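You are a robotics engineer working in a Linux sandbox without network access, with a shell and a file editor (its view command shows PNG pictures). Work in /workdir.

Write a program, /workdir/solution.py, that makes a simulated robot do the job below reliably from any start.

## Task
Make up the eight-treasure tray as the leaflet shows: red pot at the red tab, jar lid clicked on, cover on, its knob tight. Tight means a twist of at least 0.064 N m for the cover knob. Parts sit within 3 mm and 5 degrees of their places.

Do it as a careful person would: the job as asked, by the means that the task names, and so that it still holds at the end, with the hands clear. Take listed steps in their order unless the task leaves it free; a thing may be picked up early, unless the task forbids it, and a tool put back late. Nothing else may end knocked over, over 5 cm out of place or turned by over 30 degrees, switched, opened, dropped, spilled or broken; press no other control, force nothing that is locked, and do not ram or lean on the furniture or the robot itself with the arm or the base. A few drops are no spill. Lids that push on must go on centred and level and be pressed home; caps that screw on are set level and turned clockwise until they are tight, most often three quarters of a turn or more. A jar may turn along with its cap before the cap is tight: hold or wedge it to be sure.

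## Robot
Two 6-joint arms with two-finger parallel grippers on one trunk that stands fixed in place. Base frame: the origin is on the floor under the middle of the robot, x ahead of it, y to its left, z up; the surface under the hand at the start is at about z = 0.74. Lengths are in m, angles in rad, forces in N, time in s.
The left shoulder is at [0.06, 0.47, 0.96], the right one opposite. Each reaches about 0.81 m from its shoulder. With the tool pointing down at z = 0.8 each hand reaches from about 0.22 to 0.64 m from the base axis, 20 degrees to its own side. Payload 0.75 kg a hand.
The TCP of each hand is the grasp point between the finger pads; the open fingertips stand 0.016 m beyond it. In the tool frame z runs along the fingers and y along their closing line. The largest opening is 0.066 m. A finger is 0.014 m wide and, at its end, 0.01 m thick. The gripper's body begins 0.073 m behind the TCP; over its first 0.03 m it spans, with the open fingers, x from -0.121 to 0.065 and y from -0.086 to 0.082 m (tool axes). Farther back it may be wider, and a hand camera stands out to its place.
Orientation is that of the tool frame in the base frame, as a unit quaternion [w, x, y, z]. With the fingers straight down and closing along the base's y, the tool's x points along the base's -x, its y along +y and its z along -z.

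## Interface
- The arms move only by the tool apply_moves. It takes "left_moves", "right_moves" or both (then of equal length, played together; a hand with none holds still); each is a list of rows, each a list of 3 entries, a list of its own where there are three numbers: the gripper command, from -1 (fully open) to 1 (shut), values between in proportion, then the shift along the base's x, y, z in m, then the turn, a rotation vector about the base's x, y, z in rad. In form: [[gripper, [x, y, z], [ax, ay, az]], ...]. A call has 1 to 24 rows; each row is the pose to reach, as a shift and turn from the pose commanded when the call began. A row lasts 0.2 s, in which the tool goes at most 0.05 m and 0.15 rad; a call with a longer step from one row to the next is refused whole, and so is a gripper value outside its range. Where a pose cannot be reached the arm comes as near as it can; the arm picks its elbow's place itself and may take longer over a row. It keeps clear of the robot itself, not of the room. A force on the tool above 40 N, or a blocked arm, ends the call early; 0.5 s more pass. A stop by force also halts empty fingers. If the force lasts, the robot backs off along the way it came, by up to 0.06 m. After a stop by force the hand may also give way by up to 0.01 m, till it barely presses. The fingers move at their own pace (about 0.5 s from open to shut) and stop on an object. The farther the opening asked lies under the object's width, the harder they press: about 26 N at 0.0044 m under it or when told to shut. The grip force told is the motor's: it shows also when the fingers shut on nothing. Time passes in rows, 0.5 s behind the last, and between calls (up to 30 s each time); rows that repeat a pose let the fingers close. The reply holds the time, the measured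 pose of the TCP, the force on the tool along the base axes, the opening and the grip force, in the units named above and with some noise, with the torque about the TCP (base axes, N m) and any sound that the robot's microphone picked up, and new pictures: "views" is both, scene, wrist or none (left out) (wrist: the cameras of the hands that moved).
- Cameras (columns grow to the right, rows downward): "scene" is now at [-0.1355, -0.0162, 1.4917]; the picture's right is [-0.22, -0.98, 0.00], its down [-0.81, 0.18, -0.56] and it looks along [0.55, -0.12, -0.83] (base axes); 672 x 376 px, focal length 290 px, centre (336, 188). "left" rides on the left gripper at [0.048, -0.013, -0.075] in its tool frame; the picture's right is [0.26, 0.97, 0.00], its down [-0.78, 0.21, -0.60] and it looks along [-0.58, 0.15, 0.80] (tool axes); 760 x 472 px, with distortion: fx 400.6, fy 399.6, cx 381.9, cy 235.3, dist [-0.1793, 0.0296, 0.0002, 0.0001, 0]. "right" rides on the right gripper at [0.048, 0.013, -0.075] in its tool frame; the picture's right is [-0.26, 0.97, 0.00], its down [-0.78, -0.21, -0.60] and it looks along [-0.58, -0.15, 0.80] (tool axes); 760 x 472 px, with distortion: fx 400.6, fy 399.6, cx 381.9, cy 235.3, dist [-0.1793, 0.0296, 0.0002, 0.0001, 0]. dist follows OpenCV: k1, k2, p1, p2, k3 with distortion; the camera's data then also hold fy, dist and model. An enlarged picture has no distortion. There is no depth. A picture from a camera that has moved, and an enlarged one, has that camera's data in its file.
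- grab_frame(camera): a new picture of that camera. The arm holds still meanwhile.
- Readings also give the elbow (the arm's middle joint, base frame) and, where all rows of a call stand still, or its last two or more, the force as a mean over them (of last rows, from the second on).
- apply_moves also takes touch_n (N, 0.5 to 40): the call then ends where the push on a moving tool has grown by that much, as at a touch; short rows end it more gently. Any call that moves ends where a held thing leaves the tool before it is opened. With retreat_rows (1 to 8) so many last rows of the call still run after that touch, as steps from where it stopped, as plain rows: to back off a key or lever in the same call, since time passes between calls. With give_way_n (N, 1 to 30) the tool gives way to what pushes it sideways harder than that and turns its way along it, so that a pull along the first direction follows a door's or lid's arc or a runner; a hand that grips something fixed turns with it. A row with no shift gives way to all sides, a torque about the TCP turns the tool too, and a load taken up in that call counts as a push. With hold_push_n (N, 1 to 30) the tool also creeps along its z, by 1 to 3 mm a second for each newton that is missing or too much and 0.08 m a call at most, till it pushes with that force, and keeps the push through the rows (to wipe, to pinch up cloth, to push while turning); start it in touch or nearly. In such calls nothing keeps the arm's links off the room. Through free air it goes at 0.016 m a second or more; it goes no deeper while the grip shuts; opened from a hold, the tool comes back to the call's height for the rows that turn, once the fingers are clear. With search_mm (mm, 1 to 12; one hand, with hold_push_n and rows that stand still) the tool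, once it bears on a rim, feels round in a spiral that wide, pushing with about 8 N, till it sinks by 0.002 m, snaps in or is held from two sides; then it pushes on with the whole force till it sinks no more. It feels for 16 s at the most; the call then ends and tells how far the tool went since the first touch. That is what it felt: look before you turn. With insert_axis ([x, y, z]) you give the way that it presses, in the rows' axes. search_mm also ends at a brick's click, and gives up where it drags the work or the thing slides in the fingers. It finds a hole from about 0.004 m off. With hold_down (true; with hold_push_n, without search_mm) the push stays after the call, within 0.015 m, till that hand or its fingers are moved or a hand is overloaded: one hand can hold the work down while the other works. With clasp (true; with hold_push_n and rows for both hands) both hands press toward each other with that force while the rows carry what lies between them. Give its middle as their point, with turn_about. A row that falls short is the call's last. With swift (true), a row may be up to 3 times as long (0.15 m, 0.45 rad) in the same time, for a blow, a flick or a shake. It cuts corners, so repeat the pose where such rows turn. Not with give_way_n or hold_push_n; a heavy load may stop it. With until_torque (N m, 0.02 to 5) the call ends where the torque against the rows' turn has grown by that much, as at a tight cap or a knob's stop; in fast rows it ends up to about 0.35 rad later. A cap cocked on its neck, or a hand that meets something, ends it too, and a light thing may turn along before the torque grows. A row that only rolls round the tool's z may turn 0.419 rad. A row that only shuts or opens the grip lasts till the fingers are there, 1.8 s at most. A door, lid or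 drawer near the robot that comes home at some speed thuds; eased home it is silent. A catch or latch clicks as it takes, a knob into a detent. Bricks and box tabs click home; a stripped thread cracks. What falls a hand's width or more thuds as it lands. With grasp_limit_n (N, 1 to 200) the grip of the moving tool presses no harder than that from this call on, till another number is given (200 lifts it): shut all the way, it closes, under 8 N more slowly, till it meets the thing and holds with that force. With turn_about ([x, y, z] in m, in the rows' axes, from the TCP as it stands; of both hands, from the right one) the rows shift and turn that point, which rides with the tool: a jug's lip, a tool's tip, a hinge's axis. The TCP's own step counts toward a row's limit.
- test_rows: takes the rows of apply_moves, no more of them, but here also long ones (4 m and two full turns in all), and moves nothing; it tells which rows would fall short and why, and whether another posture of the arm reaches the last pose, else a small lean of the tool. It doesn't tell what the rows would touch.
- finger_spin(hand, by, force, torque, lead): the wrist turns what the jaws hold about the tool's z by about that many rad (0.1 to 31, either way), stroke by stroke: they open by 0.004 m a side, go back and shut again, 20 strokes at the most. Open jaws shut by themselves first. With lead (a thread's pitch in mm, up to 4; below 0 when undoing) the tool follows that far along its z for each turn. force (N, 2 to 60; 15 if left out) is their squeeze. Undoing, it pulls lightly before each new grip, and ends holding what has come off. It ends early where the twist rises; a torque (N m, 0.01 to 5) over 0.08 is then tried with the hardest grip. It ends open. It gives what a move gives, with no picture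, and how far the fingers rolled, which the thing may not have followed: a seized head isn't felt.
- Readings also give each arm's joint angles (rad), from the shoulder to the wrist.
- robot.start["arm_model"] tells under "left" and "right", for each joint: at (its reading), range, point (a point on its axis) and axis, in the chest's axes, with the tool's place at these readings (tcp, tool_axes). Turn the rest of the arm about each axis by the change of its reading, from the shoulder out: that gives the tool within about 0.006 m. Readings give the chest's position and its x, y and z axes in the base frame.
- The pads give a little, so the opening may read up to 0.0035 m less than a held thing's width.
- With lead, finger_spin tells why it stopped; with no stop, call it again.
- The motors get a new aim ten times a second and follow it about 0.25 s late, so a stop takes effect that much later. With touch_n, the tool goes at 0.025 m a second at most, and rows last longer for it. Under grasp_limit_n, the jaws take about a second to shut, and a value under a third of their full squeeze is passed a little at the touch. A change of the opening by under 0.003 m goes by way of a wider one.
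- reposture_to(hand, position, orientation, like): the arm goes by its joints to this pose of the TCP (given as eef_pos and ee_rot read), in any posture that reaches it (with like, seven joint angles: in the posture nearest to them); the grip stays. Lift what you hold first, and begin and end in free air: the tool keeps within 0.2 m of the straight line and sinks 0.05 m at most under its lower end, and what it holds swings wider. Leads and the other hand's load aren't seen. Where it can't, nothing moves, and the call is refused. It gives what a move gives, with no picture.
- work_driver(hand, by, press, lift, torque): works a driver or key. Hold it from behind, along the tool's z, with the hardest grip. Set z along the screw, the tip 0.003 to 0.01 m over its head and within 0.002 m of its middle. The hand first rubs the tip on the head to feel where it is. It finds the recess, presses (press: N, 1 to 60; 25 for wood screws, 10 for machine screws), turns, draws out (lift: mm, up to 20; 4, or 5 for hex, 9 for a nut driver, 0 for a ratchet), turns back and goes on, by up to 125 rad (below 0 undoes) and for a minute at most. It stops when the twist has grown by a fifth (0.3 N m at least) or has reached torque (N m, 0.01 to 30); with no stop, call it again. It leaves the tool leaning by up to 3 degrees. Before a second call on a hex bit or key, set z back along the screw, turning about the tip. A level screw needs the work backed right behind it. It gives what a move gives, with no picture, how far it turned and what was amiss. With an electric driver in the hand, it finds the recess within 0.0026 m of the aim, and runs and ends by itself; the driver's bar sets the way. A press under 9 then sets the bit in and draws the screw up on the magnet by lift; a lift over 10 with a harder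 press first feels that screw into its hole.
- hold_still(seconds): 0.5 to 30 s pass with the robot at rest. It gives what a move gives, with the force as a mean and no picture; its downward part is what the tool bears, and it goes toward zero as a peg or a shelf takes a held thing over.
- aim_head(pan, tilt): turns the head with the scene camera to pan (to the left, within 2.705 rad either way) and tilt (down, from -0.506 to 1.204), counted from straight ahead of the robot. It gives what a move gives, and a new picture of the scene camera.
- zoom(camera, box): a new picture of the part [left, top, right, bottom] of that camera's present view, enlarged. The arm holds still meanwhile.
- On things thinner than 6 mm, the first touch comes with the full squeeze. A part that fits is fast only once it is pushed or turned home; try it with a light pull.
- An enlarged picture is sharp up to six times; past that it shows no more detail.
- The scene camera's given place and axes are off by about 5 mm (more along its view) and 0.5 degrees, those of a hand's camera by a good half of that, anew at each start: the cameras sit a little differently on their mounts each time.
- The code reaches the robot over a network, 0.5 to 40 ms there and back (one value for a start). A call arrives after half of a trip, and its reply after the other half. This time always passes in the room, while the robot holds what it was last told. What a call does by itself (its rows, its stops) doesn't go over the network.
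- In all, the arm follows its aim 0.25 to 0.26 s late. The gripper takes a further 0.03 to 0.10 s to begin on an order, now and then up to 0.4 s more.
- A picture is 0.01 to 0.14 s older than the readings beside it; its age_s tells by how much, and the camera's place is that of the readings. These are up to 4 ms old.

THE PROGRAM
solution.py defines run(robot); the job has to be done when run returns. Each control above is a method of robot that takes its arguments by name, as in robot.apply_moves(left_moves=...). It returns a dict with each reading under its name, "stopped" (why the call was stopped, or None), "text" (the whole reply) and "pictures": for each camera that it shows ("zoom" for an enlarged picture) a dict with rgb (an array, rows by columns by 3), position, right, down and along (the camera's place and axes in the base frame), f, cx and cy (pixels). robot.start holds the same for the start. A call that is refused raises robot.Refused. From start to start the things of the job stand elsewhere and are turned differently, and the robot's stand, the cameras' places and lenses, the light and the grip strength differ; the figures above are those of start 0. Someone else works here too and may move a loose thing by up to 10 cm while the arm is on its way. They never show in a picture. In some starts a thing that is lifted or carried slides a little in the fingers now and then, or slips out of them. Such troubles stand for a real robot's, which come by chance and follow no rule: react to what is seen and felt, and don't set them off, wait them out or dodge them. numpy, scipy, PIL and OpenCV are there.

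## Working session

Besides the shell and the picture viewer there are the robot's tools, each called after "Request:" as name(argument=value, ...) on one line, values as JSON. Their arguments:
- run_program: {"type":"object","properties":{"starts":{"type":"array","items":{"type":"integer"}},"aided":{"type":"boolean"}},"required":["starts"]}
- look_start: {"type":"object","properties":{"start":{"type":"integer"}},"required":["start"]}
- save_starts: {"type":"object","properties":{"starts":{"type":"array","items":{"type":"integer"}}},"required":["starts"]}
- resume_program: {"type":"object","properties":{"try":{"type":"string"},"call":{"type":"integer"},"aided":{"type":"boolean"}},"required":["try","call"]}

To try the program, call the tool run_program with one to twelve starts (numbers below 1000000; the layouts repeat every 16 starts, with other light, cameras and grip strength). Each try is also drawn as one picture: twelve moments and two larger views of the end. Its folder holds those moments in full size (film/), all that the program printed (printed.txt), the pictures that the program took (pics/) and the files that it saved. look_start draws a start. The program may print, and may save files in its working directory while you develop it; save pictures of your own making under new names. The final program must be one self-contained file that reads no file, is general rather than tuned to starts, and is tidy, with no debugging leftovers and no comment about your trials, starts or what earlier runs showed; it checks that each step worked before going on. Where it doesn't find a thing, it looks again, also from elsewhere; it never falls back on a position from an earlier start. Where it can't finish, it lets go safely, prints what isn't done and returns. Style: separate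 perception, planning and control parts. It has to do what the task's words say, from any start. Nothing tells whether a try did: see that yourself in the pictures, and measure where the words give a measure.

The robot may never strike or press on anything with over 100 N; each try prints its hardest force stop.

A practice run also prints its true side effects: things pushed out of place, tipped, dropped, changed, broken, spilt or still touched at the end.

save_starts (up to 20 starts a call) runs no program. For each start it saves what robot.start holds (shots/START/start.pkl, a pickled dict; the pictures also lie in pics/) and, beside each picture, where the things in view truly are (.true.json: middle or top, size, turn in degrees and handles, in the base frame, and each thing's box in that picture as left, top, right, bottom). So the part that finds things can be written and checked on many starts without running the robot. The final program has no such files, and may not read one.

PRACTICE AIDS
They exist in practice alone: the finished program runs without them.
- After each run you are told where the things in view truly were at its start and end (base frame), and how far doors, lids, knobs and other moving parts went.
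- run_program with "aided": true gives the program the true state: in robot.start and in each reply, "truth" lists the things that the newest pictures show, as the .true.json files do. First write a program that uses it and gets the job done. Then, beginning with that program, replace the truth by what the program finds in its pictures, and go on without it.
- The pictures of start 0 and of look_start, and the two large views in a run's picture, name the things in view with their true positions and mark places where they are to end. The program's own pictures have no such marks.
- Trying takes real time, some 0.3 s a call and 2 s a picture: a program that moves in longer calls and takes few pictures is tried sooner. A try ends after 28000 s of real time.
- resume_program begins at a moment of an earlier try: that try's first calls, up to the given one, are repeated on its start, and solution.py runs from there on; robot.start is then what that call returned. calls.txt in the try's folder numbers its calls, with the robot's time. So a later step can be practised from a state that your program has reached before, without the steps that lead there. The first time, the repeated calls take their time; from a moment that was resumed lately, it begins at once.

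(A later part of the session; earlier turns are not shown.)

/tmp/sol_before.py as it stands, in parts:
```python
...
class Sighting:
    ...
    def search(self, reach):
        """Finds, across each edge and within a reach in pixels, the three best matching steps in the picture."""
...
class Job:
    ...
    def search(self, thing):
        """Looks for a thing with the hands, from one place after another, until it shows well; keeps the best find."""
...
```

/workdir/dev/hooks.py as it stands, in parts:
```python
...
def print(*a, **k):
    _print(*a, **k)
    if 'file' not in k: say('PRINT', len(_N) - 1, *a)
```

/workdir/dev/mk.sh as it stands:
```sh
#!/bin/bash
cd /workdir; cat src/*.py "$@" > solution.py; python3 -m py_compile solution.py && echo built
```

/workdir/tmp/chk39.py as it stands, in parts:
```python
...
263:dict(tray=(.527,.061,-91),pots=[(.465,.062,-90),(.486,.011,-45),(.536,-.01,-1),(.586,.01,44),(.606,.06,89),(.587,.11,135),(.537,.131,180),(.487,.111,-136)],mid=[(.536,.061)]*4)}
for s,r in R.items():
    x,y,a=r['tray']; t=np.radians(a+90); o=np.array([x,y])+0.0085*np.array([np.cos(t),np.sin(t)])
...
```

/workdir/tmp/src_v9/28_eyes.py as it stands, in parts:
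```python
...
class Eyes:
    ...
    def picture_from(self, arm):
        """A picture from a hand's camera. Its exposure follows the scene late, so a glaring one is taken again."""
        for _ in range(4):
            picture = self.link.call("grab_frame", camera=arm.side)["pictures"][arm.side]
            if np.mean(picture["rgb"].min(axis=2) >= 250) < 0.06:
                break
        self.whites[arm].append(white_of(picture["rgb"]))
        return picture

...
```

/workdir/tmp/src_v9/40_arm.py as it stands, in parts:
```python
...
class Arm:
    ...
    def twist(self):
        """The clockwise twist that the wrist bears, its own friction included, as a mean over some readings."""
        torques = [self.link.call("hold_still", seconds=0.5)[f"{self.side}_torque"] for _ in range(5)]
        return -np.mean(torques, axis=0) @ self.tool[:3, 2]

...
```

Request:
run_program(starts=[229,255], aided=true)

```text
start 229: the program ran to its end; ended at 1177 s after 802 calls; force stops 0; side effects: none; picture: runs/040_start229/film.png
truly, at the start (base frame, m): lacquer tray middle [0.505, -0.025, 0.755], turned -90.0 degrees; red snack pot middle [0.33, -0.128, 0.765], turned -87.0 degrees; teal snack pot middle [0.472, -0.253, 0.765], turned -75.0 degrees; orange snack pot middle [0.328, 0.322, 0.765], turned 170.0 degrees; purple snack pot middle [0.306, 0.089, 0.765], turned -171.0 degrees; yellow snack pot middle [0.665, -0.276, 0.765], turned 179.0 degrees; blue snack pot middle [0.324, -0.017, 0.765], turned -85.0 degrees; pink snack pot middle [0.356, -0.278, 0.765], turned -82.0 degrees; green snack pot middle [0.313, 0.215, 0.765], turned -84.0 degrees; seed jar middle [0.383, -0.382, 0.763], turned 14.0 degrees; tray cover middle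 [0.521, 0.25, 0.767], turned -90.0 degrees; jar lid middle [0.567, -0.223, 0.746], turned 97.0 degrees; cover knob middle [0.627, -0.374, 0.753], turned -72.0 degrees; side board middle [0.47, -0.57, 0.795], turned -90.0 degrees; side board middle [0.512, -0.57, 0.795], turned -90.0 degrees; sign board middle [0.554, -0.57, 0.813], turned -90.0 degrees
truly, at the end (base frame, m): lacquer tray middle [0.503, -0.026, 0.755], turned -90.0 degrees; red snack pot middle [0.442, -0.025, 0.771], turned -90.0 degrees; teal snack pot middle [0.461, -0.075, 0.771], turned -45.0 degrees; orange snack pot middle [0.511, -0.097, 0.771], turned -1.0 degrees; purple snack pot middle [0.561, -0.077, 0.771], turned 45.0 degrees; yellow snack pot middle [0.583, -0.027, 0.771], turned 90.0 degrees; blue snack pot middle [0.562, 0.023, 0.771], turned 135.0 degrees; pink snack pot middle [0.512, 0.044, 0.771], turned 179.0 degrees; green snack pot middle [0.462, 0.025, 0.771], turned -135.0 degrees; seed jar middle [0.512, -0.026, 0.769], turned 121.0 degrees; tray cover middle [0.511, -0.026, 0.789], turned -47.0 degrees; jar lid middle [0.512, -0.026, 0.792], turned 91.0 degrees; cover knob middle [0.511, -0.026, 0.82], turned 18.0 degrees; express label middle [0.437, 0.58, 0.815], turned -90.0 degrees; cone shelf middle [0.331, -0.57, 0.757], turned -90.0 degrees; shelf rest middle [0.331, -0.57, 0.747], turned -90.0 degrees
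truly, parts that move: gift box right inner wall turns from 90 (shut) to 0 (open) degrees: 0 at the start, 0 to 0 on the way, 0 at the end; gift box right wall top turns from 90 (shut) to 0 (open) degrees: 0 at the start, 0 to 0 on the way, 0 at the end
The tray is made up and its knob is tight.

start 255: the program ran to its end; ended at 1099 s after 741 calls; force stops 0; side effects: none; picture: runs/040_start255/film.png
truly, at the start (base frame, m): lacquer tray middle [0.555, -0.125, 0.755], turned -90.0 degrees; red snack pot middle [0.34, -0.216, 0.765], turned -177.0 degrees; teal snack pot middle [0.507, -0.345, 0.765], turned -127.0 degrees; orange snack pot middle [0.367, 0.262, 0.765], turned 156.0 degrees; purple snack pot middle [0.374, -0.002, 0.765], turned -91.0 degrees; yellow snack pot middle [0.643, -0.34, 0.765], turned 96.0 degrees; blue snack pot middle [0.381, -0.107, 0.765], turned -94.0 degrees; pink snack pot middle [0.369, -0.371, 0.765], turned 13.0 degrees; green snack pot middle [0.37, 0.109, 0.765], turned -84.0 degrees; seed jar middle [0.366, -0.476, 0.763], turned 151.0 degrees; tray cover middle [0.558, 0.154, 0.767], turned -93.0 degrees; jar lid middle [0.533, -0.463, 0.746], turned 169.0 degrees; cover knob middle [0.716, -0.478, 0.753], turned -65.0 degrees; side board middle [0.52, -0.67, 0.795], turned -90.0 degrees; label rail middle [0.478, -0.67, 0.771], turned -90.0 degrees; cone shelf middle [0.381, -0.67, 0.757], turned -90.0 degrees
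truly, at the end (base frame, m): lacquer tray middle [0.554, -0.126, 0.755], turned -91.0 degrees; red snack pot middle [0.493, -0.126, 0.771], turned -91.0 degrees; teal snack pot middle [0.513, -0.176, 0.771], turned -46.0 degrees; orange snack pot middle [0.563, -0.197, 0.771], turned -1.0 degrees; purple snack pot middle [0.613, -0.177, 0.771], turned 44.0 degrees; yellow snack pot middle [0.634, -0.128, 0.771], turned 89.0 degrees; blue snack pot middle [0.613, -0.078, 0.771], turned 134.0 degrees; pink snack pot middle [0.564, -0.056, 0.771], turned 179.0 degrees; green snack pot middle [0.514, -0.076, 0.771], turned -136.0 degrees; seed jar middle [0.563, -0.126, 0.769], turned 105.0 degrees; tray cover middle [0.563, -0.126, 0.789], turned -92.0 degrees; jar lid middle [0.563, -0.126, 0.792], turned 177.0 degrees; cover knob middle [0.563, -0.126, 0.82], turned -3.0 degrees; express label middle [0.487, 0.48, 0.815], turned -90.0 degrees; gift box right inner wall middle [0.364, 0.536, 0.741], turned to 0.0 degrees (shut 90.0, open 0.0); gift box right wall top middle [0.364, 0.575, 0.741], turned to 0.0 degrees (shut 90.0, open 0.0)
truly, parts that move: gift box right inner wall turns from 90 (shut) to 0 (open) degrees: 0 at the start, 0 to 0 on the way, 0 at the end; gift box right wall top turns from 90 (shut) to 0 (open) degrees: 0 at the start, 0 to 0 on the way, 0 at the end
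Could not put the orange pot in its place: the left arm was stopped: stopped in row 12 (left hand): the held thing left the tool; the commanded pose is now the measured one.
Could not put the green pot in its place: the right arm was stopped: stopped in row 11 (right hand): the held thing left the tool; the commanded pose is now the measured one.
The tray is made up and its knob is tight.
```

```bash
cd /workdir && dev/mk.sh && cmp solution.py tmp/solution_039.py && for s in 229 255; do echo == $s; grep -E "stroke|twist|run_down|tighten" runs/040_start$s/dev.txt | cut -c1-170; done
```

```text
built
== 229
strokes right swing 90
[558] run_down 
    stroke: travel 1.0 ([0.512, -0.026, 0.826], -71.0, 0.813) (-45.0, 0) ([0.504, -0.025, 0.755], -90.0)
    stroke: travel 1.2 ([0.512, -0.025, 0.826], -163.0, 0.813) (-46.0, 0) ([0.504, -0.025, 0.755], -90.0)
    stroke: travel 1.6 ([0.512, -0.026, 0.825], 106.0, 0.812) (-46.0, 0) ([0.504, -0.025, 0.755], -90.0)
    stroke: travel 1.7 ([0.512, -0.025, 0.825], 15.0, 0.812) (-46.0, 0) ([0.504, -0.025, 0.755], -90.0)
    stroke: travel 1.9 ([0.512, -0.025, 0.825], -75.0, 0.812) (-45.0, 0) ([0.504, -0.025, 0.755], -90.0)
    stroke: travel 2.2 ([0.512, -0.025, 0.825], -166.0, 0.812) (-46.0, 0) ([0.504, -0.025, 0.755], -90.0)
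    stroke: travel 2.5 ([0.512, -0.025, 0.824], 104.0, 0.811) (-46.0, 0) ([0.504, -0.025, 0.755], -90.0)
    stroke: travel 2.7 ([0.512, -0.025, 0.824], 13.0, 0.811) (-46.0, 0) ([0.504, -0.025, 0.755], -90.0)
    stroke: travel 2.9 ([0.512, -0.025, 0.824], -78.0, 0.811) (-46.0, 0) ([0.503, -0.026, 0.755], -90.0)
    stroke: travel 3.1 ([0.513, -0.025, 0.824], -168.0, 0.811) (-46.0, 0) ([0.504, -0.025, 0.755], -90.0)
    stroke: travel 3.5 ([0.512, -0.025, 0.823], 102.0, 0.81) (-46.0, 0) ([0.504, -0.025, 0.755], -90.0)
    stroke: travel 3.6 ([0.512, -0.025, 0.823], 13.0, 0.81) (-46.0, 0) ([0.504, -0.025, 0.755], -90.0)
    stroke: travel 4.0 ([0.513, -0.025, 0.823], -78.0, 0.81) (-46.0, 0) ([0.504, -0.025, 0.755], -90.0)
    stroke: travel 4.2 ([0.512, -0.025, 0.823], -168.0, 0.81) (-46.0, 0) ([0.504, -0.026, 0.755], -90.0)
    stroke: travel 4.5 ([0.512, -0.025, 0.822], 102.0, 0.809) (-46.0, 0) ([0.504, -0.026, 0.755], -90.0)
    stroke: travel 4.9 ([0.512, -0.025, 0.822], 11.0, 0.809) (-46.0, 0) ([0.504, -0.026, 0.755], -90.0)
    stroke: travel 5.1 ([0.511, -0.026, 0.822], -79.0, 0.809) (-45.0, 0) ([0.504, -0.026, 0.755], -90.0)
    stroke: travel 5.3 ([0.511, -0.026, 0.822], -170.0, 0.809) (-45.0, 0) ([0.503, -0.026, 0.755], -90.0)
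    stroke: travel 5.5 ([0.511, -0.026, 0.821], 100.0, 0.808) (-46.0, 0) ([0.503, -0.026, 0.755], -90.0)
    stroke: travel 5.8 ([0.511, -0.026, 0.821], 10.0, 0.808) (-46.0, 0) ([0.503, -0.026, 0.755], -90.0)
    stroke: travel 6.0 ([0.511, -0.026, 0.821], -81.0, 0.808) (-46.0, 0) ([0.503, -0.026, 0.755], -90.0)
    stroke: travel 6.3 ([0.511, -0.026, 0.821], -171.0, 0.808) (-46.0, 0) ([0.503, -0.026, 0.755], -90.0)
    stroke: travel 6.5 ([0.512, -0.026, 0.82], 98.0, 0.807) (-46.0, 0) ([0.503, -0.026, 0.755], -90.0)
    stroke: travel 6.7 ([0.512, -0.026, 0.82], 19.0, 0.807) (-46.0, 0) ([0.503, -0.026, 0.755], -90.0)
    stroke: travel 6.8 ([0.511, -0.026, 0.82], 19.0, 0.807) (-46.0, 0) ([0.503, -0.026, 0.755], -90.0)
    stroke: travel 6.7 ([0.511, -0.026, 0.82], 19.0, 0.807) (-46.0, 0) ([0.503, -0.026, 0.755], -90.0)
    stroke: travel 6.7 ([0.511, -0.026, 0.82], 18.0, 0.807) (-46.0, 0) ([0.503, -0.026, 0.755], -90.0)
[751] tighten 
    twist 0.006 gap 43.2 grasp 0.0
    twist 0.036 gap 43.2 grasp 0.1
    twist 0.024 gap 43.2 grasp 0.1
    stroke: travel 6.8 ([0.511, -0.026, 0.82], 18.0, 0.807) (-46.0, 0) ([0.503, -0.026, 0.755], -90.0)
    twist 0.149 gap 28.6 grasp 19.9
    stroke: travel 6.8 ([0.511, -0.026, 0.82], 18.0, 0.807) (-47.0, 0) ([0.503, -0.026, 0.755], -90.0)
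    twist 0.176 gap 28.8 grasp 19.1
    stroke: travel 6.7 ([0.511, -0.026, 0.82], 18.0, 0.807) (-47.0, 0) ([0.503, -0.026, 0.755], -90.0)
== 255
strokes right swing 105
[527] run_down 
    stroke: travel 1.0 ([0.562, -0.126, 0.826], -106.0, 0.813) (-90.0, 0) ([0.553, -0.126, 0.755], -90.0)
    stroke: travel 1.6 ([0.562, -0.126, 0.826], 149.0, 0.813) (-90.0, 0) ([0.553, -0.126, 0.755], -90.0)
    stroke: travel 1.6 ([0.561, -0.126, 0.825], 44.0, 0.812) (-91.0, 0) ([0.553, -0.126, 0.755], -90.0)
    stroke: travel 2.0 ([0.562, -0.126, 0.825], -59.0, 0.812) (-90.0, 0) ([0.553, -0.126, 0.755], -90.0)
    stroke: travel 2.1 ([0.562, -0.126, 0.825], -164.0, 0.812) (-90.0, 0) ([0.553, -0.126, 0.755], -90.0)
    stroke: travel 2.7 ([0.562, -0.126, 0.824], 91.0, 0.811) (-90.0, 0) ([0.553, -0.126, 0.755], -90.0)
    stroke: travel 2.6 ([0.563, -0.126, 0.824], -13.0, 0.811) (-90.0, 0) ([0.553, -0.126, 0.755], -90.0)
    stroke: travel 3.3 ([0.563, -0.126, 0.824], -118.0, 0.811) (-90.0, 0) ([0.554, -0.126, 0.755], -90.0)
    stroke: travel 3.5 ([0.563, -0.126, 0.823], 138.0, 0.81) (-90.0, 0) ([0.554, -0.126, 0.755], -90.0)
    stroke: travel 3.9 ([0.563, -0.126, 0.823], 32.0, 0.81) (-90.0, 0) ([0.554, -0.126, 0.755], -90.0)
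    stroke: travel 4.0 ([0.563, -0.126, 0.823], -72.0, 0.81) (-91.0, 0) ([0.554, -0.126, 0.755], -90.0)
    stroke: travel 4.4 ([0.563, -0.126, 0.823], -177.0, 0.81) (-91.0, 0) ([0.554, -0.126, 0.755], -90.0)
    stroke: travel 4.6 ([0.563, -0.125, 0.822], 78.0, 0.809) (-91.0, 0) ([0.554, -0.126, 0.755], -90.0)
    stroke: travel 5.0 ([0.563, -0.126, 0.822], -27.0, 0.809) (-90.0, 0) ([0.554, -0.126, 0.755], -90.0)
    stroke: travel 5.0 ([0.563, -0.126, 0.822], -131.0, 0.809) (-90.0, 0) ([0.554, -0.126, 0.755], -90.0)
    stroke: travel 5.5 ([0.563, -0.126, 0.821], 124.0, 0.808) (-90.0, 0) ([0.554, -0.126, 0.755], -90.0)
    stroke: travel 5.8 ([0.563, -0.126, 0.821], 19.0, 0.808) (-91.0, 0) ([0.554, -0.126, 0.755], -90.0)
    stroke: travel 6.1 ([0.563, -0.126, 0.821], -86.0, 0.808) (-91.0, 0) ([0.554, -0.126, 0.755], -90.0)
    stroke: travel 6.4 ([0.563, -0.126, 0.821], 169.0, 0.808) (-91.0, 0) ([0.554, -0.126, 0.755], -90.0)
    stroke: travel 6.7 ([0.563, -0.126, 0.82], 64.0, 0.807) (-91.0, 0) ([0.554, -0.126, 0.755], -90.0)
    stroke: travel 7.0 ([0.563, -0.126, 0.82], -3.0, 0.807) (-91.0, 0) ([0.555, -0.126, 0.755], -90.0)
    stroke: travel 6.9 ([0.564, -0.125, 0.82], -3.0, 0.807) (-91.0, 0) ([0.555, -0.125, 0.755], -90.0)
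    stroke: travel 7.0 ([0.563, -0.126, 0.82], -3.0, 0.807) (-91.0, 0) ([0.555, -0.126, 0.755], -90.0)
[690] tighten 
    twist 0.027 gap 42.7 grasp 0.0
    twist 0.020 gap 42.7 grasp 0.0
    twist 0.027 gap 42.7 grasp 0.0
    stroke: travel 7.0 ([0.563, -0.126, 0.82], -3.0, 0.807) (-91.0, 0) ([0.555, -0.126, 0.755], -90.0)
    twist 0.274 gap 29.0 grasp 16.3
    stroke: travel 7.0 ([0.563, -0.126, 0.82], -3.0, 0.807) (-92.0, 0) ([0.555, -0.126, 0.755], -90.0)
    twist 0.225 gap 28.9 grasp 16.6
    stroke: travel 7.0 ([0.563, -0.126, 0.82], -3.0, 0.807) (-92.0, 0) ([0.554, -0.126, 0.755], -91.0)
```

Request:
run_program(starts=[265,267,270,272,276,281])

```text
start 265: the program ran to its end; ended at 1152 s after 786 calls; force stops 0; side effects: none; picture: runs/041_start265/film.png
truly, at the start (base frame, m): lacquer tray middle [0.554, 0.025, 0.755], turned -90.0 degrees; red snack pot middle [0.376, -0.077, 0.765], turned -90.0 degrees; teal snack pot middle [0.489, -0.181, 0.765], turned -78.0 degrees; orange snack pot middle [0.332, 0.38, 0.765], turned 66.0 degrees; purple snack pot middle [0.369, 0.15, 0.765], turned -81.0 degrees; yellow snack pot middle [0.614, -0.163, 0.765], turned 66.0 degrees; blue snack pot middle [0.349, 0.031, 0.765], turned 96.0 degrees; pink snack pot middle [0.38, -0.179, 0.765], turned -89.0 degrees; green snack pot middle [0.37, 0.265, 0.765], turned -95.0 degrees; seed jar middle [0.355, -0.281, 0.763], turned -93.0 degrees; tray cover middle [0.556, 0.299, 0.767], turned -91.0 degrees; jar lid middle [0.598, -0.318, 0.746], turned -102.0 degrees; cover knob middle [0.718, -0.311, 0.753], turned -165.0 degrees
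truly, at the end (base frame, m): lacquer tray middle [0.524, 0.054, 0.755], turned -91.0 degrees; red snack pot middle [0.461, 0.054, 0.771], turned -91.0 degrees; teal snack pot middle [0.482, 0.005, 0.771], turned -45.0 degrees; orange snack pot middle [0.532, -0.017, 0.771], turned -1.0 degrees; purple snack pot middle [0.581, 0.003, 0.771], turned 45.0 degrees; yellow snack pot middle [0.603, 0.053, 0.771], turned 90.0 degrees; blue snack pot middle [0.583, 0.103, 0.771], turned 134.0 degrees; pink snack pot middle [0.534, 0.125, 0.771], turned 179.0 degrees; green snack pot middle [0.483, 0.104, 0.771], turned -136.0 degrees; seed jar middle [0.532, 0.055, 0.769], turned 162.0 degrees; tray cover middle [0.532, 0.054, 0.789], turned 133.0 degrees; jar lid middle [0.532, 0.055, 0.792], turned 2.0 degrees; cover knob middle [0.532, 0.054, 0.82], turned -105.0 degrees; cone shelf middle [0.381, -0.52, 0.757], turned -90.0 degrees; express label middle [0.487, 0.63, 0.815], turned -90.0 degrees; shelf rest middle [0.381, -0.52, 0.747], turned -90.0 degrees
truly, parts that move: gift box right inner wall turns from 90 (shut) to 0 (open) degrees: 0 at the start, 0 to 0 on the way, 0 at the end; gift box right wall top turns from 90 (shut) to 0 (open) degrees: 0 at the start, 0 to 0 on the way, 0 at the end
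Could not put the cover in its place: the left arm was stopped: stopped in row 12 (left hand): the held thing left the tool; the commanded pose is now the measured one.
The tray is made up and its knob is tight.

start 267: the program ran to its end; ended at 1405 s after 1145 calls; force stops 0; side effects: none; picture: runs/041_start267/film.png
truly, at the start (base frame, m): lacquer tray middle [0.505, -0.125, 0.755], turned -90.0 degrees; red snack pot middle [0.324, -0.223, 0.765], turned -95.0 degrees; teal snack pot middle [0.441, -0.349, 0.765], turned -72.0 degrees; orange snack pot middle [0.33, 0.246, 0.765], turned -161.0 degrees; purple snack pot middle [0.32, 0.005, 0.765], turned -90.0 degrees; yellow snack pot middle [0.565, -0.331, 0.765], turned -75.0 degrees; blue snack pot middle [0.322, -0.114, 0.765], turned -95.0 degrees; pink snack pot middle [0.326, -0.375, 0.765], turned -94.0 degrees; green snack pot middle [0.324, 0.121, 0.765], turned -85.0 degrees; seed jar middle [0.334, -0.48, 0.763], turned -111.0 degrees; tray cover middle [0.521, 0.15, 0.767], turned -90.0 degrees; jar lid middle [0.463, -0.478, 0.746], turned -164.0 degrees; cover knob middle [0.588, -0.463, 0.753], turned -97.0 degrees; side board middle [0.47, -0.67, 0.795], turned -90.0 degrees; label rail middle [0.428, -0.67, 0.771], turned -90.0 degrees; cone shelf middle [0.331, -0.67, 0.757], turned -90.0 degrees
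truly, at the end (base frame, m): lacquer tray middle [0.487, -0.137, 0.755], turned -92.0 degrees; red snack pot middle [0.425, -0.134, 0.771], turned -92.0 degrees; teal snack pot middle [0.444, -0.185, 0.771], turned -47.0 degrees; orange snack pot middle [0.493, -0.208, 0.771], turned -3.0 degrees; purple snack pot middle [0.543, -0.189, 0.771], turned 43.0 degrees; yellow snack pot middle [0.566, -0.139, 0.771], turned 88.0 degrees; blue snack pot middle [0.547, -0.089, 0.771], turned 133.0 degrees; pink snack pot middle [0.499, -0.067, 0.771], turned 178.0 degrees; green snack pot middle [0.448, -0.085, 0.771], turned -137.0 degrees; seed jar middle [0.495, -0.138, 0.769], turned -102.0 degrees; tray cover middle [0.496, -0.137, 0.789], turned -48.0 degrees; jar lid middle [0.495, -0.138, 0.792], turned 167.0 degrees; cover knob middle [0.496, -0.137, 0.82], turned -98.0 degrees; express label middle [0.437, 0.48, 0.815], turned -90.0 degrees; gift box right wall top middle [0.314, 0.575, 0.741], turned to 0.0 degrees (shut 90.0, open 0.0); gift box right inner wall middle [0.314, 0.536, 0.741], turned to 0.0 degrees (shut 90.0, open 0.0)
truly, parts that move: gift box right wall top turns from 90 (shut) to 0 (open) degrees: 0 at the start, 0 to 0 on the way, 0 at the end; gift box right inner wall turns from 90 (shut) to 0 (open) degrees: 0 at the start, 0 to 0 on the way, 0 at the end
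Could not put the purple pot in its place: the right arm was stopped: stopped in row 3 (right hand): the held thing left the tool; the commanded pose is now the measured one.
Could not put the green pot in its place: the right arm was stopped: stopped in row 3 (right hand): the held thing left the tool; the commanded pose is now the measured one.
The tray is made up and its knob is tight.

start 270: the program ran to its end; ended at 1655 s after 1317 calls; force stops 0; side effects: none; picture: runs/041_start270/film.png
truly, at the start (base frame, m): lacquer tray middle [0.505, -0.125, 0.755], turned -90.0 degrees; red snack pot middle [0.314, -0.234, 0.765], turned -87.0 degrees; teal snack pot middle [0.432, -0.343, 0.765], turned -93.0 degrees; orange snack pot middle [0.345, 0.284, 0.765], turned 179.0 degrees; purple snack pot middle [0.314, -0.012, 0.765], turned -91.0 degrees; yellow snack pot middle [0.579, -0.32, 0.765], turned -174.0 degrees; blue snack pot middle [0.325, -0.119, 0.765], turned -97.0 degrees; pink snack pot middle [0.327, -0.35, 0.765], turned -87.0 degrees; green snack pot middle [0.313, 0.141, 0.765], turned -91.0 degrees; seed jar middle [0.356, -0.461, 0.763], turned -92.0 degrees; tray cover middle [0.521, 0.15, 0.767], turned -90.0 degrees; jar lid middle [0.504, -0.462, 0.746], turned 162.0 degrees; cover knob middle [0.658, -0.475, 0.753], turned -163.0 degrees; side board middle [0.47, -0.67, 0.795], turned -90.0 degrees
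truly, at the end (base frame, m): lacquer tray middle [0.485, -0.137, 0.755], turned -93.0 degrees; red snack pot middle [0.423, -0.134, 0.771], turned -93.0 degrees; teal snack pot middle [0.442, -0.184, 0.771], turned -48.0 degrees; orange snack pot middle [0.49, -0.208, 0.771], turned -3.0 degrees; purple snack pot middle [0.541, -0.19, 0.771], turned 42.0 degrees; yellow snack pot middle [0.564, -0.142, 0.771], turned 87.0 degrees; blue snack pot middle [0.547, -0.091, 0.771], turned 131.0 degrees; pink snack pot middle [0.499, -0.066, 0.771], turned 177.0 degrees; green snack pot middle [0.447, -0.084, 0.771], turned -138.0 degrees; seed jar middle [0.493, -0.138, 0.769], turned -97.0 degrees; tray cover middle [0.494, -0.137, 0.789], turned 176.0 degrees; jar lid middle [0.493, -0.138, 0.793], turned 165.0 degrees; cover knob middle [0.494, -0.137, 0.82], turned 140.0 degrees; express label middle [0.437, 0.48, 0.815], turned -90.0 degrees; gift box right wall top middle [0.314, 0.575, 0.741], turned to 0.0 degrees (shut 90.0, open 0.0); gift box right inner wall middle [0.314, 0.536, 0.741], turned to 0.0 degrees (shut 90.0, open 0.0)
truly, parts that move: gift box right wall top turns from 90 (shut) to 0 (open) degrees: 0 at the start, 0 to 0 on the way, 0 at the end; gift box right inner wall turns from 90 (shut) to 0 (open) degrees: 0 at the start, 0 to 0 on the way, 0 at the end
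Could not put the red pot in its place: the right arm was stopped: stopped in row 3 (right hand): the held thing left the tool; the commanded pose is now the measured one.
Could not put the blue pot in its place: the right arm was stopped: stopped in row 1 (right hand): the held thing left the tool; the commanded pose is now the measured one.
Could not put the cover knob in its place: the right arm was stopped: stopped in row 3 (right hand): the held thing left the tool; the commanded pose is now the measured one.
The tray is made up and its knob is tight.

start 272: the program ran to its end; ended at 1021 s after 701 calls; force stops 0; side effects: none; picture: runs/041_start272/film.png
truly, at the start (base frame, m): lacquer tray middle [0.505, -0.025, 0.755], turned -90.0 degrees; red snack pot middle [0.316, -0.135, 0.765], turned -88.0 degrees; teal snack pot middle [0.432, -0.239, 0.765], turned -85.0 degrees; orange snack pot middle [0.304, 0.333, 0.765], turned 84.0 degrees; purple snack pot middle [0.312, 0.098, 0.765], turned -92.0 degrees; yellow snack pot middle [0.578, -0.262, 0.765], turned 5.0 degrees; blue snack pot middle [0.33, -0.017, 0.765], turned -94.0 degrees; pink snack pot middle [0.315, -0.263, 0.765], turned -80.0 degrees; green snack pot middle [0.328, 0.225, 0.765], turned -88.0 degrees; seed jar middle [0.342, -0.38, 0.763], turned -100.0 degrees; tray cover middle [0.506, 0.247, 0.767], turned -91.0 degrees; jar lid middle [0.476, -0.346, 0.746], turned 91.0 degrees; cover knob middle [0.61, -0.359, 0.753], turned 167.0 degrees; side board middle [0.47, -0.57, 0.795], turned -90.0 degrees; label rail middle [0.428, -0.57, 0.771], turned -90.0 degrees; side board middle [0.512, -0.57, 0.795], turned -90.0 degrees
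truly, at the end (base frame, m): lacquer tray middle [0.494, -0.06, 0.755], turned -90.0 degrees; red snack pot middle [0.432, -0.059, 0.771], turned -91.0 degrees; teal snack pot middle [0.453, -0.109, 0.771], turned -46.0 degrees; orange snack pot middle [0.502, -0.13, 0.771], turned 0.0 degrees; purple snack pot middle [0.553, -0.11, 0.771], turned 45.0 degrees; yellow snack pot middle [0.573, -0.06, 0.771], turned 90.0 degrees; blue snack pot middle [0.553, -0.011, 0.771], turned 134.0 degrees; pink snack pot middle [0.503, 0.011, 0.771], turned 180.0 degrees; green snack pot middle [0.453, -0.011, 0.771], turned -135.0 degrees; seed jar middle [0.502, -0.061, 0.769], turned -158.0 degrees; tray cover middle [0.503, -0.06, 0.789], turned -1.0 degrees; jar lid middle [0.502, -0.061, 0.792], turned 88.0 degrees; cover knob middle [0.503, -0.06, 0.82], turned 165.0 degrees; express label middle [0.437, 0.58, 0.815], turned -90.0 degrees; cone shelf middle [0.331, -0.57, 0.757], turned -90.0 degrees; shelf rest middle [0.331, -0.57, 0.747], turned -90.0 degrees
truly, parts that move: gift box right inner wall turns from 90 (shut) to 0 (open) degrees: 0 at the start, 0 to 0 on the way, 0 at the end; gift box right wall top turns from 90 (shut) to 0 (open) degrees: 0 at the start, 0 to 0 on the way, 0 at the end
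The tray is made up and its knob is tight.

start 276: the program ran to its end; ended at 1417 s after 987 calls; force stops 0; side effects: none; picture: runs/041_start276/film.png
truly, at the start (base frame, m): lacquer tray middle [0.604, 0.075, 0.755], turned -90.0 degrees; red snack pot middle [0.395, -0.039, 0.765], turned 25.0 degrees; teal snack pot middle [0.558, -0.129, 0.765], turned -73.0 degrees; orange snack pot middle [0.42, 0.423, 0.765], turned -171.0 degrees; purple snack pot middle [0.419, 0.195, 0.765], turned -94.0 degrees; yellow snack pot middle [0.681, -0.153, 0.765], turned -71.0 degrees; blue snack pot middle [0.424, 0.078, 0.765], turned -99.0 degrees; pink snack pot middle [0.393, -0.231, 0.765], turned 21.0 degrees; green snack pot middle [0.429, 0.304, 0.765], turned -92.0 degrees; seed jar middle [0.498, -0.238, 0.763], turned -157.0 degrees; tray cover middle [0.613, 0.336, 0.767], turned -91.0 degrees; jar lid middle [0.615, -0.275, 0.746], turned -89.0 degrees; cover knob middle [0.708, -0.26, 0.753], turned 36.0 degrees; cone shelf middle [0.431, -0.47, 0.757], turned -90.0 degrees
truly, at the end (base frame, m): lacquer tray middle [0.57, 0.096, 0.755], turned -90.0 degrees; red snack pot middle [0.508, 0.096, 0.771], turned -90.0 degrees; teal snack pot middle [0.529, 0.047, 0.771], turned -45.0 degrees; orange snack pot middle [0.578, 0.026, 0.771], turned 0.0 degrees; purple snack pot middle [0.628, 0.046, 0.771], turned 46.0 degrees; yellow snack pot middle [0.649, 0.096, 0.771], turned 90.0 degrees; blue snack pot middle [0.629, 0.146, 0.771], turned 135.0 degrees; pink snack pot middle [0.578, 0.167, 0.771], turned -180.0 degrees; green snack pot middle [0.528, 0.146, 0.771], turned -135.0 degrees; seed jar middle [0.579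, 0.097, 0.769], turned -120.0 degrees; tray cover middle [0.578, 0.096, 0.789], turned -91.0 degrees; jar lid middle [0.579, 0.097, 0.792], turned 180.0 degrees; cover knob middle [0.578, 0.096, 0.82], turned 21.0 degrees; cone shelf middle [0.431, -0.47, 0.757], turned -90.0 degrees; shelf rest middle [0.431, -0.47, 0.747], turned -90.0 degrees; express label middle [0.537, 0.68, 0.815], turned -90.0 degrees
truly, parts that move: gift box right inner wall turns from 90 (shut) to 0 (open) degrees: 0 at the start, 0 to 0 on the way, 0 at the end; gift box right wall top turns from 90 (shut) to 0 (open) degrees: 0 at the start, 0 to 0 on the way, 0 at the end
Planning anew: the teal pot has been moved.
Could not put the green pot in its place: the left arm was stopped: stopped in row 12 (left hand): the held thing left the tool; the commanded pose is now the measured one.
The tray is made up and its knob is tight.

start 281: the program ran to its end; ended at 1184 s after 826 calls; force stops 0; side effects: none; picture: runs/041_start281/film.png
truly, at the start (base frame, m): lacquer tray middle [0.554, 0.025, 0.755], turned -90.0 degrees; red snack pot middle [0.376, -0.077, 0.765], turned -90.0 degrees; teal snack pot middle [0.489, -0.181, 0.765], turned -78.0 degrees; orange snack pot middle [0.332, 0.38, 0.765], turned 66.0 degrees; purple snack pot middle [0.369, 0.15, 0.765], turned -81.0 degrees; yellow snack pot middle [0.614, -0.163, 0.765], turned 66.0 degrees; blue snack pot middle [0.349, 0.031, 0.765], turned 96.0 degrees; pink snack pot middle [0.38, -0.179, 0.765], turned -89.0 degrees; green snack pot middle [0.37, 0.265, 0.765], turned -95.0 degrees; seed jar middle [0.355, -0.281, 0.763], turned -93.0 degrees; tray cover middle [0.556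, 0.299, 0.767], turned -91.0 degrees; jar lid middle [0.598, -0.318, 0.746], turned -102.0 degrees; cover knob middle [0.718, -0.311, 0.753], turned -165.0 degrees; cone shelf middle [0.381, -0.52, 0.757], turned -90.0 degrees; label rail middle [0.478, -0.52, 0.771], turned -90.0 degrees; side board middle [0.52, -0.52, 0.795], turned -90.0 degrees
truly, at the end (base frame, m): lacquer tray middle [0.523, 0.053, 0.755], turned -91.0 degrees; red snack pot middle [0.461, 0.054, 0.771], turned -91.0 degrees; teal snack pot middle [0.481, 0.004, 0.771], turned -46.0 degrees; orange snack pot middle [0.53, -0.017, 0.771], turned -2.0 degrees; purple snack pot middle [0.581, 0.002, 0.771], turned 44.0 degrees; yellow snack pot middle [0.602, 0.051, 0.771], turned 89.0 degrees; blue snack pot middle [0.583, 0.102, 0.771], turned 134.0 degrees; pink snack pot middle [0.533, 0.123, 0.771], turned 180.0 degrees; green snack pot middle [0.482, 0.103, 0.771], turned -136.0 degrees; seed jar middle [0.531, 0.054, 0.769], turned 137.0 degrees; tray cover middle [0.531, 0.053, 0.789], turned -92.0 degrees; jar lid middle [0.531, 0.054, 0.793], turned 4.0 degrees; cover knob middle [0.531, 0.053, 0.82], turned -105.0 degrees; cone shelf middle [0.381, -0.52, 0.757], turned -90.0 degrees; express label middle [0.487, 0.63, 0.815], turned -90.0 degrees; shelf rest middle [0.381, -0.52, 0.747], turned -90.0 degrees
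truly, parts that move: gift box right inner wall turns from 90 (shut) to 0 (open) degrees: 0 at the start, 0 to 0 on the way, 0 at the end; gift box right wall top turns from 90 (shut) to 0 (open) degrees: 0 at the start, 0 to 0 on the way, 0 at the end
Could not put the teal pot in its place: the right arm was stopped: stopped in row 3 (right hand): the held thing left the tool; the commanded pose is now the measured one.
The tray is made up and its knob is tight.
```

```bash
cd /workdir && cat > tmp/chk41.py <<'E'
import re
src=open('tmp/chk39.py').read()
tail=src[src.index('for s,r in R.items()'):]
import numpy as np
R={
265:dict(tray=(.524,.054,-91),pots=[(.461,.054,-91),(.482,.005,-45),(.532,-.017,-1),(.581,.003,45),(.603,.053,90),(.583,.103,134),(.534,.125,179),(.483,.104,-136)],mid=[(.532,.055),(.532,.054)]),
267:dict(tray=(.487,-.137,-92),pots=[(.425,-.134,-92),(.444,-.185,-47),(.493,-.208,-3),(.543,-.189,43),(.566,-.139,88),(.547,-.089,133),(.499,-.067,178),(.448,-.085,-137)],mid=[(.495,-.138),(.496,-.137)]),
270:dict(tray=(.485,-.137,-93),pots=[(.423,-.134,-93),(.442,-.184,-48),(.49,-.208,-3),(.541,-.19,42),(.564,-.142,87),(.547,-.091,131),(.499,-.066,177),(.447,-.084,-138)],mid=[(.493,-.138),(.494,-.137)]),
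272:dict(tray=(.494,-.06,-90),pots=[(.432,-.059,-91),(.453,-.109,-46),(.502,-.13,0),(.553,-.11,45),(.573,-.06,90),(.553,-.011,134),(.503,.011,180),(.453,-.011,-135)],mid=[(.502,-.061),(.503,-.06)]),
276:dict(tray=(.57,.096,-90),pots=[(.508,.096,-90),(.529,.047,-45),(.578,.026,0),(.628,.046,46),(.649,.096,90),(.629,.146,135),(.578,.167,-180),(.528,.146,-135)],mid=[(.579,.097),(.578,.096)]),
281:dict(tray=(.523,.053,-91),pots=[(.461,.054,-91),(.481,.004,-46),(.53,-.017,-2),(.581,.002,44),(.602,.051,89),(.583,.102,134),(.533,.123,180),(.482,.103,-136)],mid=[(.531,.054),(.531,.053)])}
exec(tail)
for s in R:
    L=[l.split()[-1] for l in open(f'runs/041_start{s}/calls.txt')]
    i=L.index('hold_still')
    out=[];n=0
    for c in L[i:]:
        if c=='hold_still': n+=1
        elif c=='grab_frame' and n: out.append(n//5); n=0
    print(s,out)
E
python3 tmp/chk41.py
for f in runs/*/dev.txt; do s=${f#*start}; s=${s%%/*}; s=${s%%_*}; if grep -q "stroke:" $f && grep -q "twist" $f; then echo "L$((s%16)) $f $(grep '^strokes' $f | tail -1) $(grep 'stroke:' $f | tail -1 | cut -c12-130) | $(grep '  twist' $f | awk '{print $2}' | tail -n 6 | tr '\n' ' ') n=$(grep -c '  twist' $f)"; fi; done 2>/dev/null | sort -V | cut -c1-260
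```

```text
265 pots max 1.5 mm, 1 deg middle max 1.3 mm
267 pots max 1.1 mm, 1 deg middle max 0.9 mm
270 pots max 2.1 mm, 1 deg middle max 0.7 mm
272 pots max 1.1 mm, 1 deg middle max 1.1 mm
276 pots max 0.9 mm, 1 deg middle max 1.1 mm
281 pots max 0.8 mm, 1 deg middle max 1.3 mm
265 [3, 1, 1]
267 [3, 10, 10, 10, 10, 10, 10, 10, 10, 4, 1]
270 [3, 10, 10, 10, 10, 10, 10, 10, 10, 10, 3, 1]
272 [3, 1, 1]
276 [3, 1, 1]
281 [3, 1, 1]
L0 runs/023_start48/dev.txt strokes right swing 90  travel 6.8 ([0.496, -0.066, 0.82], 171.0, 0.807) (-2.0, 0) ([0.487, -0.066, 0.755], -91.0) | -0.046 0.105 0.066 0.034 0.187 0.174  n=48
L1 runs/029_start113/dev.txt strokes right swing 90  travel 6.6 None None None | -0.084 -0.089 -0.119 0.005 0.248 0.208  n=50
L2 runs/023_start50/dev.txt strokes right swing 90  travel 6.9 ([0.507, -0.036, 0.82], 38.0, 0.807) (-48.0, 0) ([0.499, -0.035, 0.755], -92.0) | -0.140 -0.112 -0.090 -0.009 0.302 0.228  n=65
L2 runs/031_start146/dev.txt strokes right swing 90  travel 6.8 ([0.513, -0.028, 0.82], 137.0, 0.807) (-137.0, 0) ([0.504, -0.028, 0.755], -91.0) | 0.069 0.018 0.035 0.209 0.222  n=5
L3 runs/023_start51/dev.txt strokes right swing 90  travel 6.8 ([0.5, -0.076, 0.82], -170.0, 0.807) (-4.0, 0) ([0.491, -0.075, 0.755], -93.0) | -0.054 -0.040 0.062 0.132 0.217 0.221  n=35
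L3 runs/031_start147/dev.txt strokes right swing 90  travel 6.6 ([0.496, -0.044, 0.82], 45.0, 0.807) (-2.0, 0) ([0.488, -0.044, 0.755], -90.0) | 0.022 0.024 0.023 0.325 0.295  n=5
L4 runs/019_start4/dev.txt strokes left swing 75  travel 5.6 ([0.578, 0.087, 0.82], 16.0, 0.807) (-91.0, 0) ([0.569, 0.087, 0.755], -90.0) | 0.045 0.018 0.063 0.242 0.245  n=5
L4 runs/021_start20/dev.txt strokes left swing 75  travel 5.8 ([0.575, 0.085, 0.82], -2.0, 0.807) (-90.0, 0) ([0.567, 0.085, 0.755], -90.0) | 0.045 0.024 0.041 0.181 0.193  n=5
L4 runs/028_start100/dev.txt strokes left swing 75  travel 6.1 ([0.581, 0.091, 0.82], 13.0, 0.807) (-46.0, 0) ([0.572, 0.091, 0.755], -90.0) | 0.021 0.053 0.028 0.091 0.191 0.158  n=6
L4 runs/029_start116/dev.txt strokes left swing 75  travel 5.7 None None None | 0.052 0.025 0.035 0.279 0.197  n=5
L5 runs/023_start53/dev.txt strokes right swing 90  travel 6.7 ([0.491, -0.054, 0.82], 23.0, 0.807) (-47.0, 0) ([0.482, -0.054, 0.755], -91.0) | 0.017 -0.045 0.084 0.046 0.205 0.177  n=47
L5 runs/029_start117/dev.txt strokes right swing 90  travel 6.8 None None None | -0.043 -0.032 0.109 0.213 0.119 0.172  n=67
L5 runs/040_start229/dev.txt strokes right swing 90  travel 6.7 ([0.511, -0.026, 0.82], 18.0, 0.807) (-47.0, 0) ([0.503, -0.026, 0.755], -90.0) | 0.006 0.036 0.024 0.149 0.176  n=5
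L6 runs/027_start86/dev.txt strokes left swing 90  travel 6.1 ([0.488, 0.057, 0.82], 11.0, 0.807) (-47.0, 0) ([0.48, 0.057, 0.755], -90.0) | 0.019 0.032 0.022 0.355 0.271  n=5
L6 runs/031_start150/dev.txt strokes left swing 90  travel 5.6 ([0.492, 0.05, 0.82], 8.0, 0.807) (-92.0, 0) ([0.484, 0.05, 0.755], -91.0) | 0.039 0.028 0.016 0.204 0.143  n=5
L7 runs/024_start55/dev.txt strokes left swing 75  travel 5.5 ([0.539, 0.057, 0.82], -6.0, 0.807) (-92.0, 0) ([0.53, 0.057, 0.755], -91.0) | 0.030 0.036 0.028 0.250 0.281  n=5
L7 runs/031_start151/dev.txt strokes left swing 75  travel 5.6 ([0.535, 0.065, 0.82], 158.0, 0.807) (-137.0, 0) ([0.526, 0.065, 0.755], -91.0) | 0.021 0.001 0.124 0.208 0.101 0.226  n=7
L8 runs/025_start72/dev.txt strokes right swing 75  travel 6.8 ([0.511, -0.028, 0.82], -158.0, 0.807) (-46.0, 0) ([0.503, -0.028, 0.755], -90.0) | -0.004 0.097 0.079 0.042 0.350 0.146  n=41
L8 runs/028_start56/dev.txt strokes right swing 75  travel 5.5 ([0.511, -0.026, 0.82], -105.0, 0.807) (179.0, 0) ([0.502, -0.026, 0.755], -90.0) | 0.041 0.059 0.089 0.187 0.110 0.177  n=7
L9 runs/023_start57/dev.txt strokes left swing 75  travel 5.6 ([0.534, 0.057, 0.82], -107.0, 0.807) (-92.0, 0) ([0.525, 0.057, 0.755], -91.0) | 0.005 0.003 0.100 0.218 0.106 0.161  n=7
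L9 runs/029_start121/dev.txt strokes left swing 75  travel 5.8 None None None | 0.019 0.023 0.023 0.191 0.251  n=5
L10 runs/025_start74/dev.txt strokes left swing 90  travel 5.5 ([0.511, 0.076, 0.82], -57.0, 0.807) (-92.0, 0) ([0.503, 0.076, 0.755], -90.0) | 0.035 0.091 0.208 0.092 0.121 0.261  n=8
L10 runs/031_start154/dev.txt strokes left swing 90  travel 5.8 ([0.514, 0.07, 0.82], 67.0, 0.807) (-91.0, 0) ([0.506, 0.07, 0.755], -90.0) | 0.050 0.037 0.039 0.191 0.194  n=5
L11 runs/021_start27/dev.txt strokes right swing 150  travel 6.4 ([0.512, -0.125, 0.82], -103.0, 0.807) (-47.0, 0) ([0.504, -0.125, 0.755], -91.0) | 0.078 0.092 0.085 0.070 0.403 0.426  n=15
L11 runs/028_start59/dev.txt strokes right swing 135  travel 6.6 ([0.504, -0.132, 0.82], -92.0, 0.807) (87.0, 0) ([0.495, -0.132, 0.755], -91.0) | 0.076 0.018 0.077 0.008 0.396 0.251  n=50
L12 runs/031_start156/dev.txt strokes right swing 90  travel 6.7 ([0.489, -0.061, 0.82], -95.0, 0.807) (133.0, 0) ([0.48, -0.061, 0.755], -91.0) | 0.015 0.005 0.082 0.087 0.188 0.211  n=7
L13 runs/025_start77/dev.txt strokes right swing 90  travel 6.7 ([0.496, -0.054, 0.82], 42.0, 0.807) (-2.0, 0) ([0.487, -0.054, 0.755], -90.0) | 0.041 0.064 0.005 0.107 0.187 0.416  n=50
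L13 runs/029_start125/dev.txt strokes right swing 90  travel 6.8 None None None | 0.058 0.016 0.036 0.068 0.391 0.211  n=63
L14 runs/025_start78/dev.txt strokes right swing 135  travel 6.0 ([0.508, -0.129, 0.82], -165.0, 0.807) (-92.0, 0) ([0.499, -0.128, 0.755], -91.0) | 0.058 0.084 0.088 0.098 0.326 0.221  n=52
L15 runs/021_start31/dev.txt strokes right swing 90  travel 6.5 ([0.559, -0.129, 0.82], -50.0, 0.807) (-92.0, 0) ([0.551, -0.129, 0.755], -91.0) | -0.056 -0.049 0.097 0.092 0.326 0.355  n=63
L15 runs/040_start255/dev.txt strokes right swing 105  travel 7.0 ([0.563, -0.126, 0.82], -3.0, 0.807) (-92.0, 0) ([0.554, -0.126, 0.755], -91.0) | 0.027 0.020 0.027 0.274 0.225  n=5
```

View /workdir/runs/041_start270/film.png

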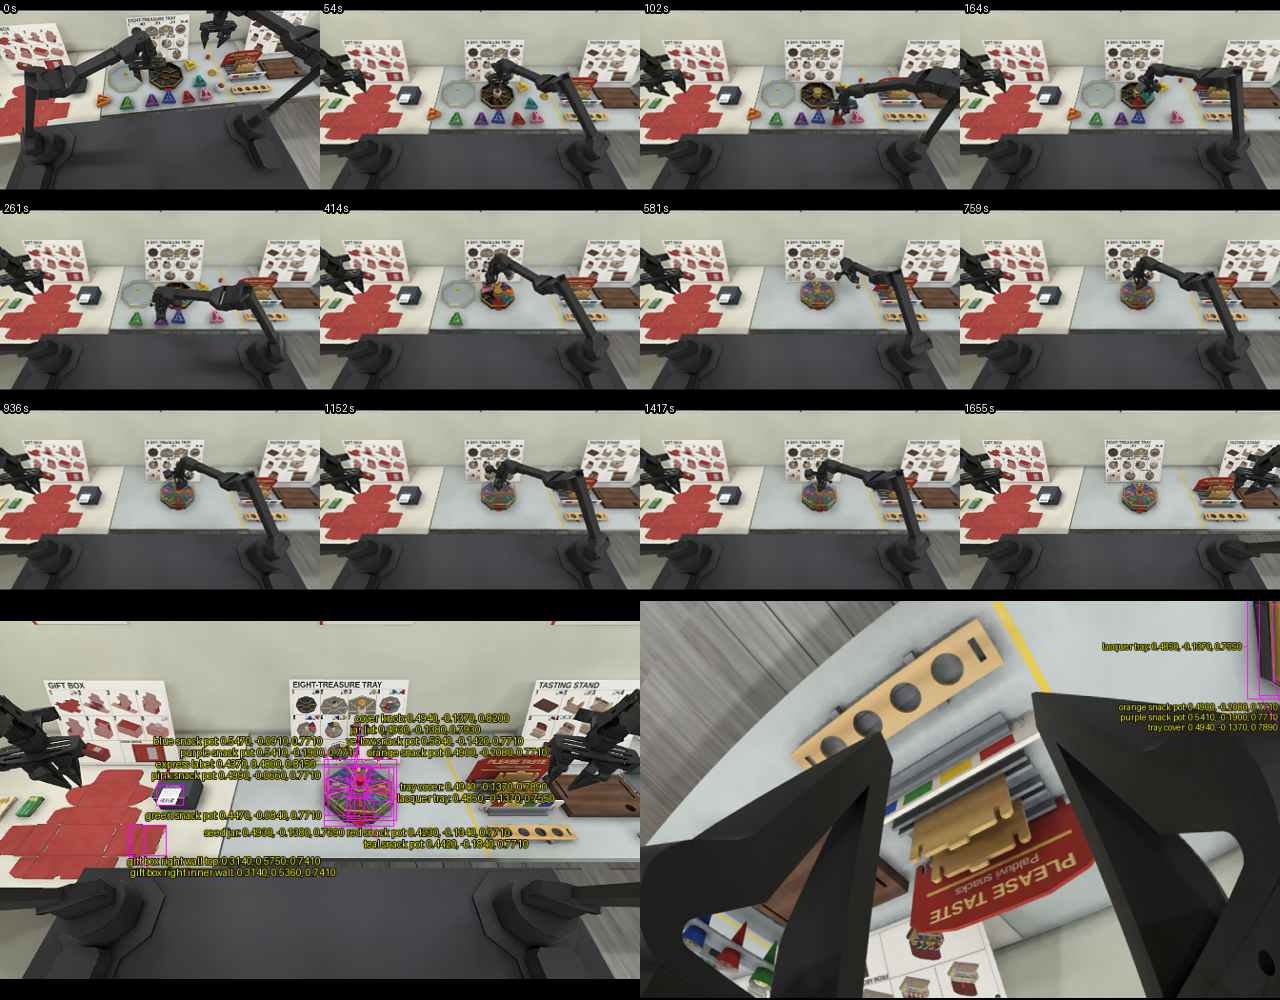

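```bash
cd /workdir && cat > tmp/tw.py <<'E'
import glob,re,numpy as np
for f in sorted(glob.glob('runs/*/dev.txt')):
    t=open(f).read()
    if 'tighten' not in t or '  twist' not in t: continue
    seg=t[t.rindex('] tighten'):]
    rows=[];cur=[];yaw=None
    for l in seg.split('\n'):
        if l.startswith('    twist'): cur.append(float(l.split()[1]))
        elif 'stroke:' in l:
            m=re.search(r'travel (\S+) \(\[.*?\], (\S+), ',l)
            y=float(m.group(2)) if m else None
            d=None if y is None or yaw is None else round((yaw-y+90)%360-90)
            rows.append((cur,d)); cur=[]; yaw=y
    if len(rows)>3 and sum(len(r[0]) for r in rows)>12:
        fr=np.mean(rows[0][0])
        print(f.split('/')[1],'fr %.3f'%fr,' '.join('[n%d max%.2f d%s]'%(len(c),max(c)-fr,d) for c,d in rows[1:] if c))
E
python3 tmp/tw.py; for s in 041_start267 041_start270 039_start255 038_start229; do ls runs/$s/pics | wc -l; done; ls runs/041_start270/pics | tail -8
```

```text
021_start27 fr 0.028 [n10 max0.06 d58] [n1 max0.38 d2] [n1 max0.40 d0]
021_start31 fr 0.037 [n10 max-0.09 d61] [n10 max-0.02 d61] [n10 max-0.10 d62] [n10 max-0.07 d61] [n10 max-0.02 d58] [n9 max0.29 d48] [n1 max0.32 d0]
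023_start48 fr 0.032 [n10 max0.02 d60] [n10 max-0.03 d61] [n10 max0.01 d60] [n10 max0.03 d57] [n4 max0.15 d23] [n1 max0.14 d0]
023_start50 fr 0.044 [n10 max-0.00 d59] [n10 max-0.01 d60] [n10 max-0.04 d62] [n10 max-0.07 d61] [n10 max-0.05 d63] [n10 max-0.05 d59] [n1 max0.26 d3] [n1 max0.18 d0]
023_start51 fr 0.029 [n10 max-0.03 d60] [n10 max-0.02 d61] [n10 max0.10 d56] [n1 max0.19 d1] [n1 max0.19 d0]
023_start53 fr 0.035 [n10 max-0.02 d59] [n10 max-0.07 d62] [n10 max-0.05 d59] [n10 max-0.02 d61] [n3 max0.17 d15] [n1 max0.14 d1]
025_start72 fr 0.036 [n10 max-0.09 d60] [n10 max0.01 d60] [n10 max0.00 d62] [n7 max0.31 d36] [n1 max0.11 d0]
025_start77 fr 0.044 [n10 max0.00 d56] [n10 max0.00 d61] [n10 max0.01 d60] [n10 max0.02 d60] [n6 max0.14 d34] [n1 max0.37 d1]
025_start78 fr 0.038 [n10 max0.01 d58] [n10 max-0.01 d57] [n10 max0.00 d56] [n10 max0.00 d57] [n8 max0.29 d43] [n1 max0.18 d0]
028_start59 fr 0.029 [n10 max0.03 d61] [n10 max0.03 d59] [n10 max0.02 d60] [n10 max0.03 d60] [n6 max0.37 d33] [n1 max0.22 d1]
029_start113 fr 0.025 [n10 max-0.01 dNone] [n10 max0.00 dNone] [n10 max-0.02 dNone] [n10 max-0.01 dNone] [n6 max0.22 dNone] [n1 max0.18 dNone]
029_start117 fr 0.039 [n10 max-0.04 dNone] [n10 max0.02 dNone] [n10 max-0.00 dNone] [n10 max-0.02 dNone] [n10 max-0.07 dNone] [n10 max-0.07 dNone] [n2 max0.17 dNone] [n2 max0.13 dNone]
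029_start125 fr 0.036 [n10 max0.01 dNone] [n10 max0.00 dNone] [n10 max0.01 dNone] [n10 max-0.03 dNone] [n10 max-0.02 dNone] [n9 max0.36 dNone] [n1 max0.18 dNone]
414
492
444
530
871_right.json
871_right.png
872_zoom.json
872_zoom.png
939_right.json
939_right.png
940_zoom.json
940_zoom.png
```

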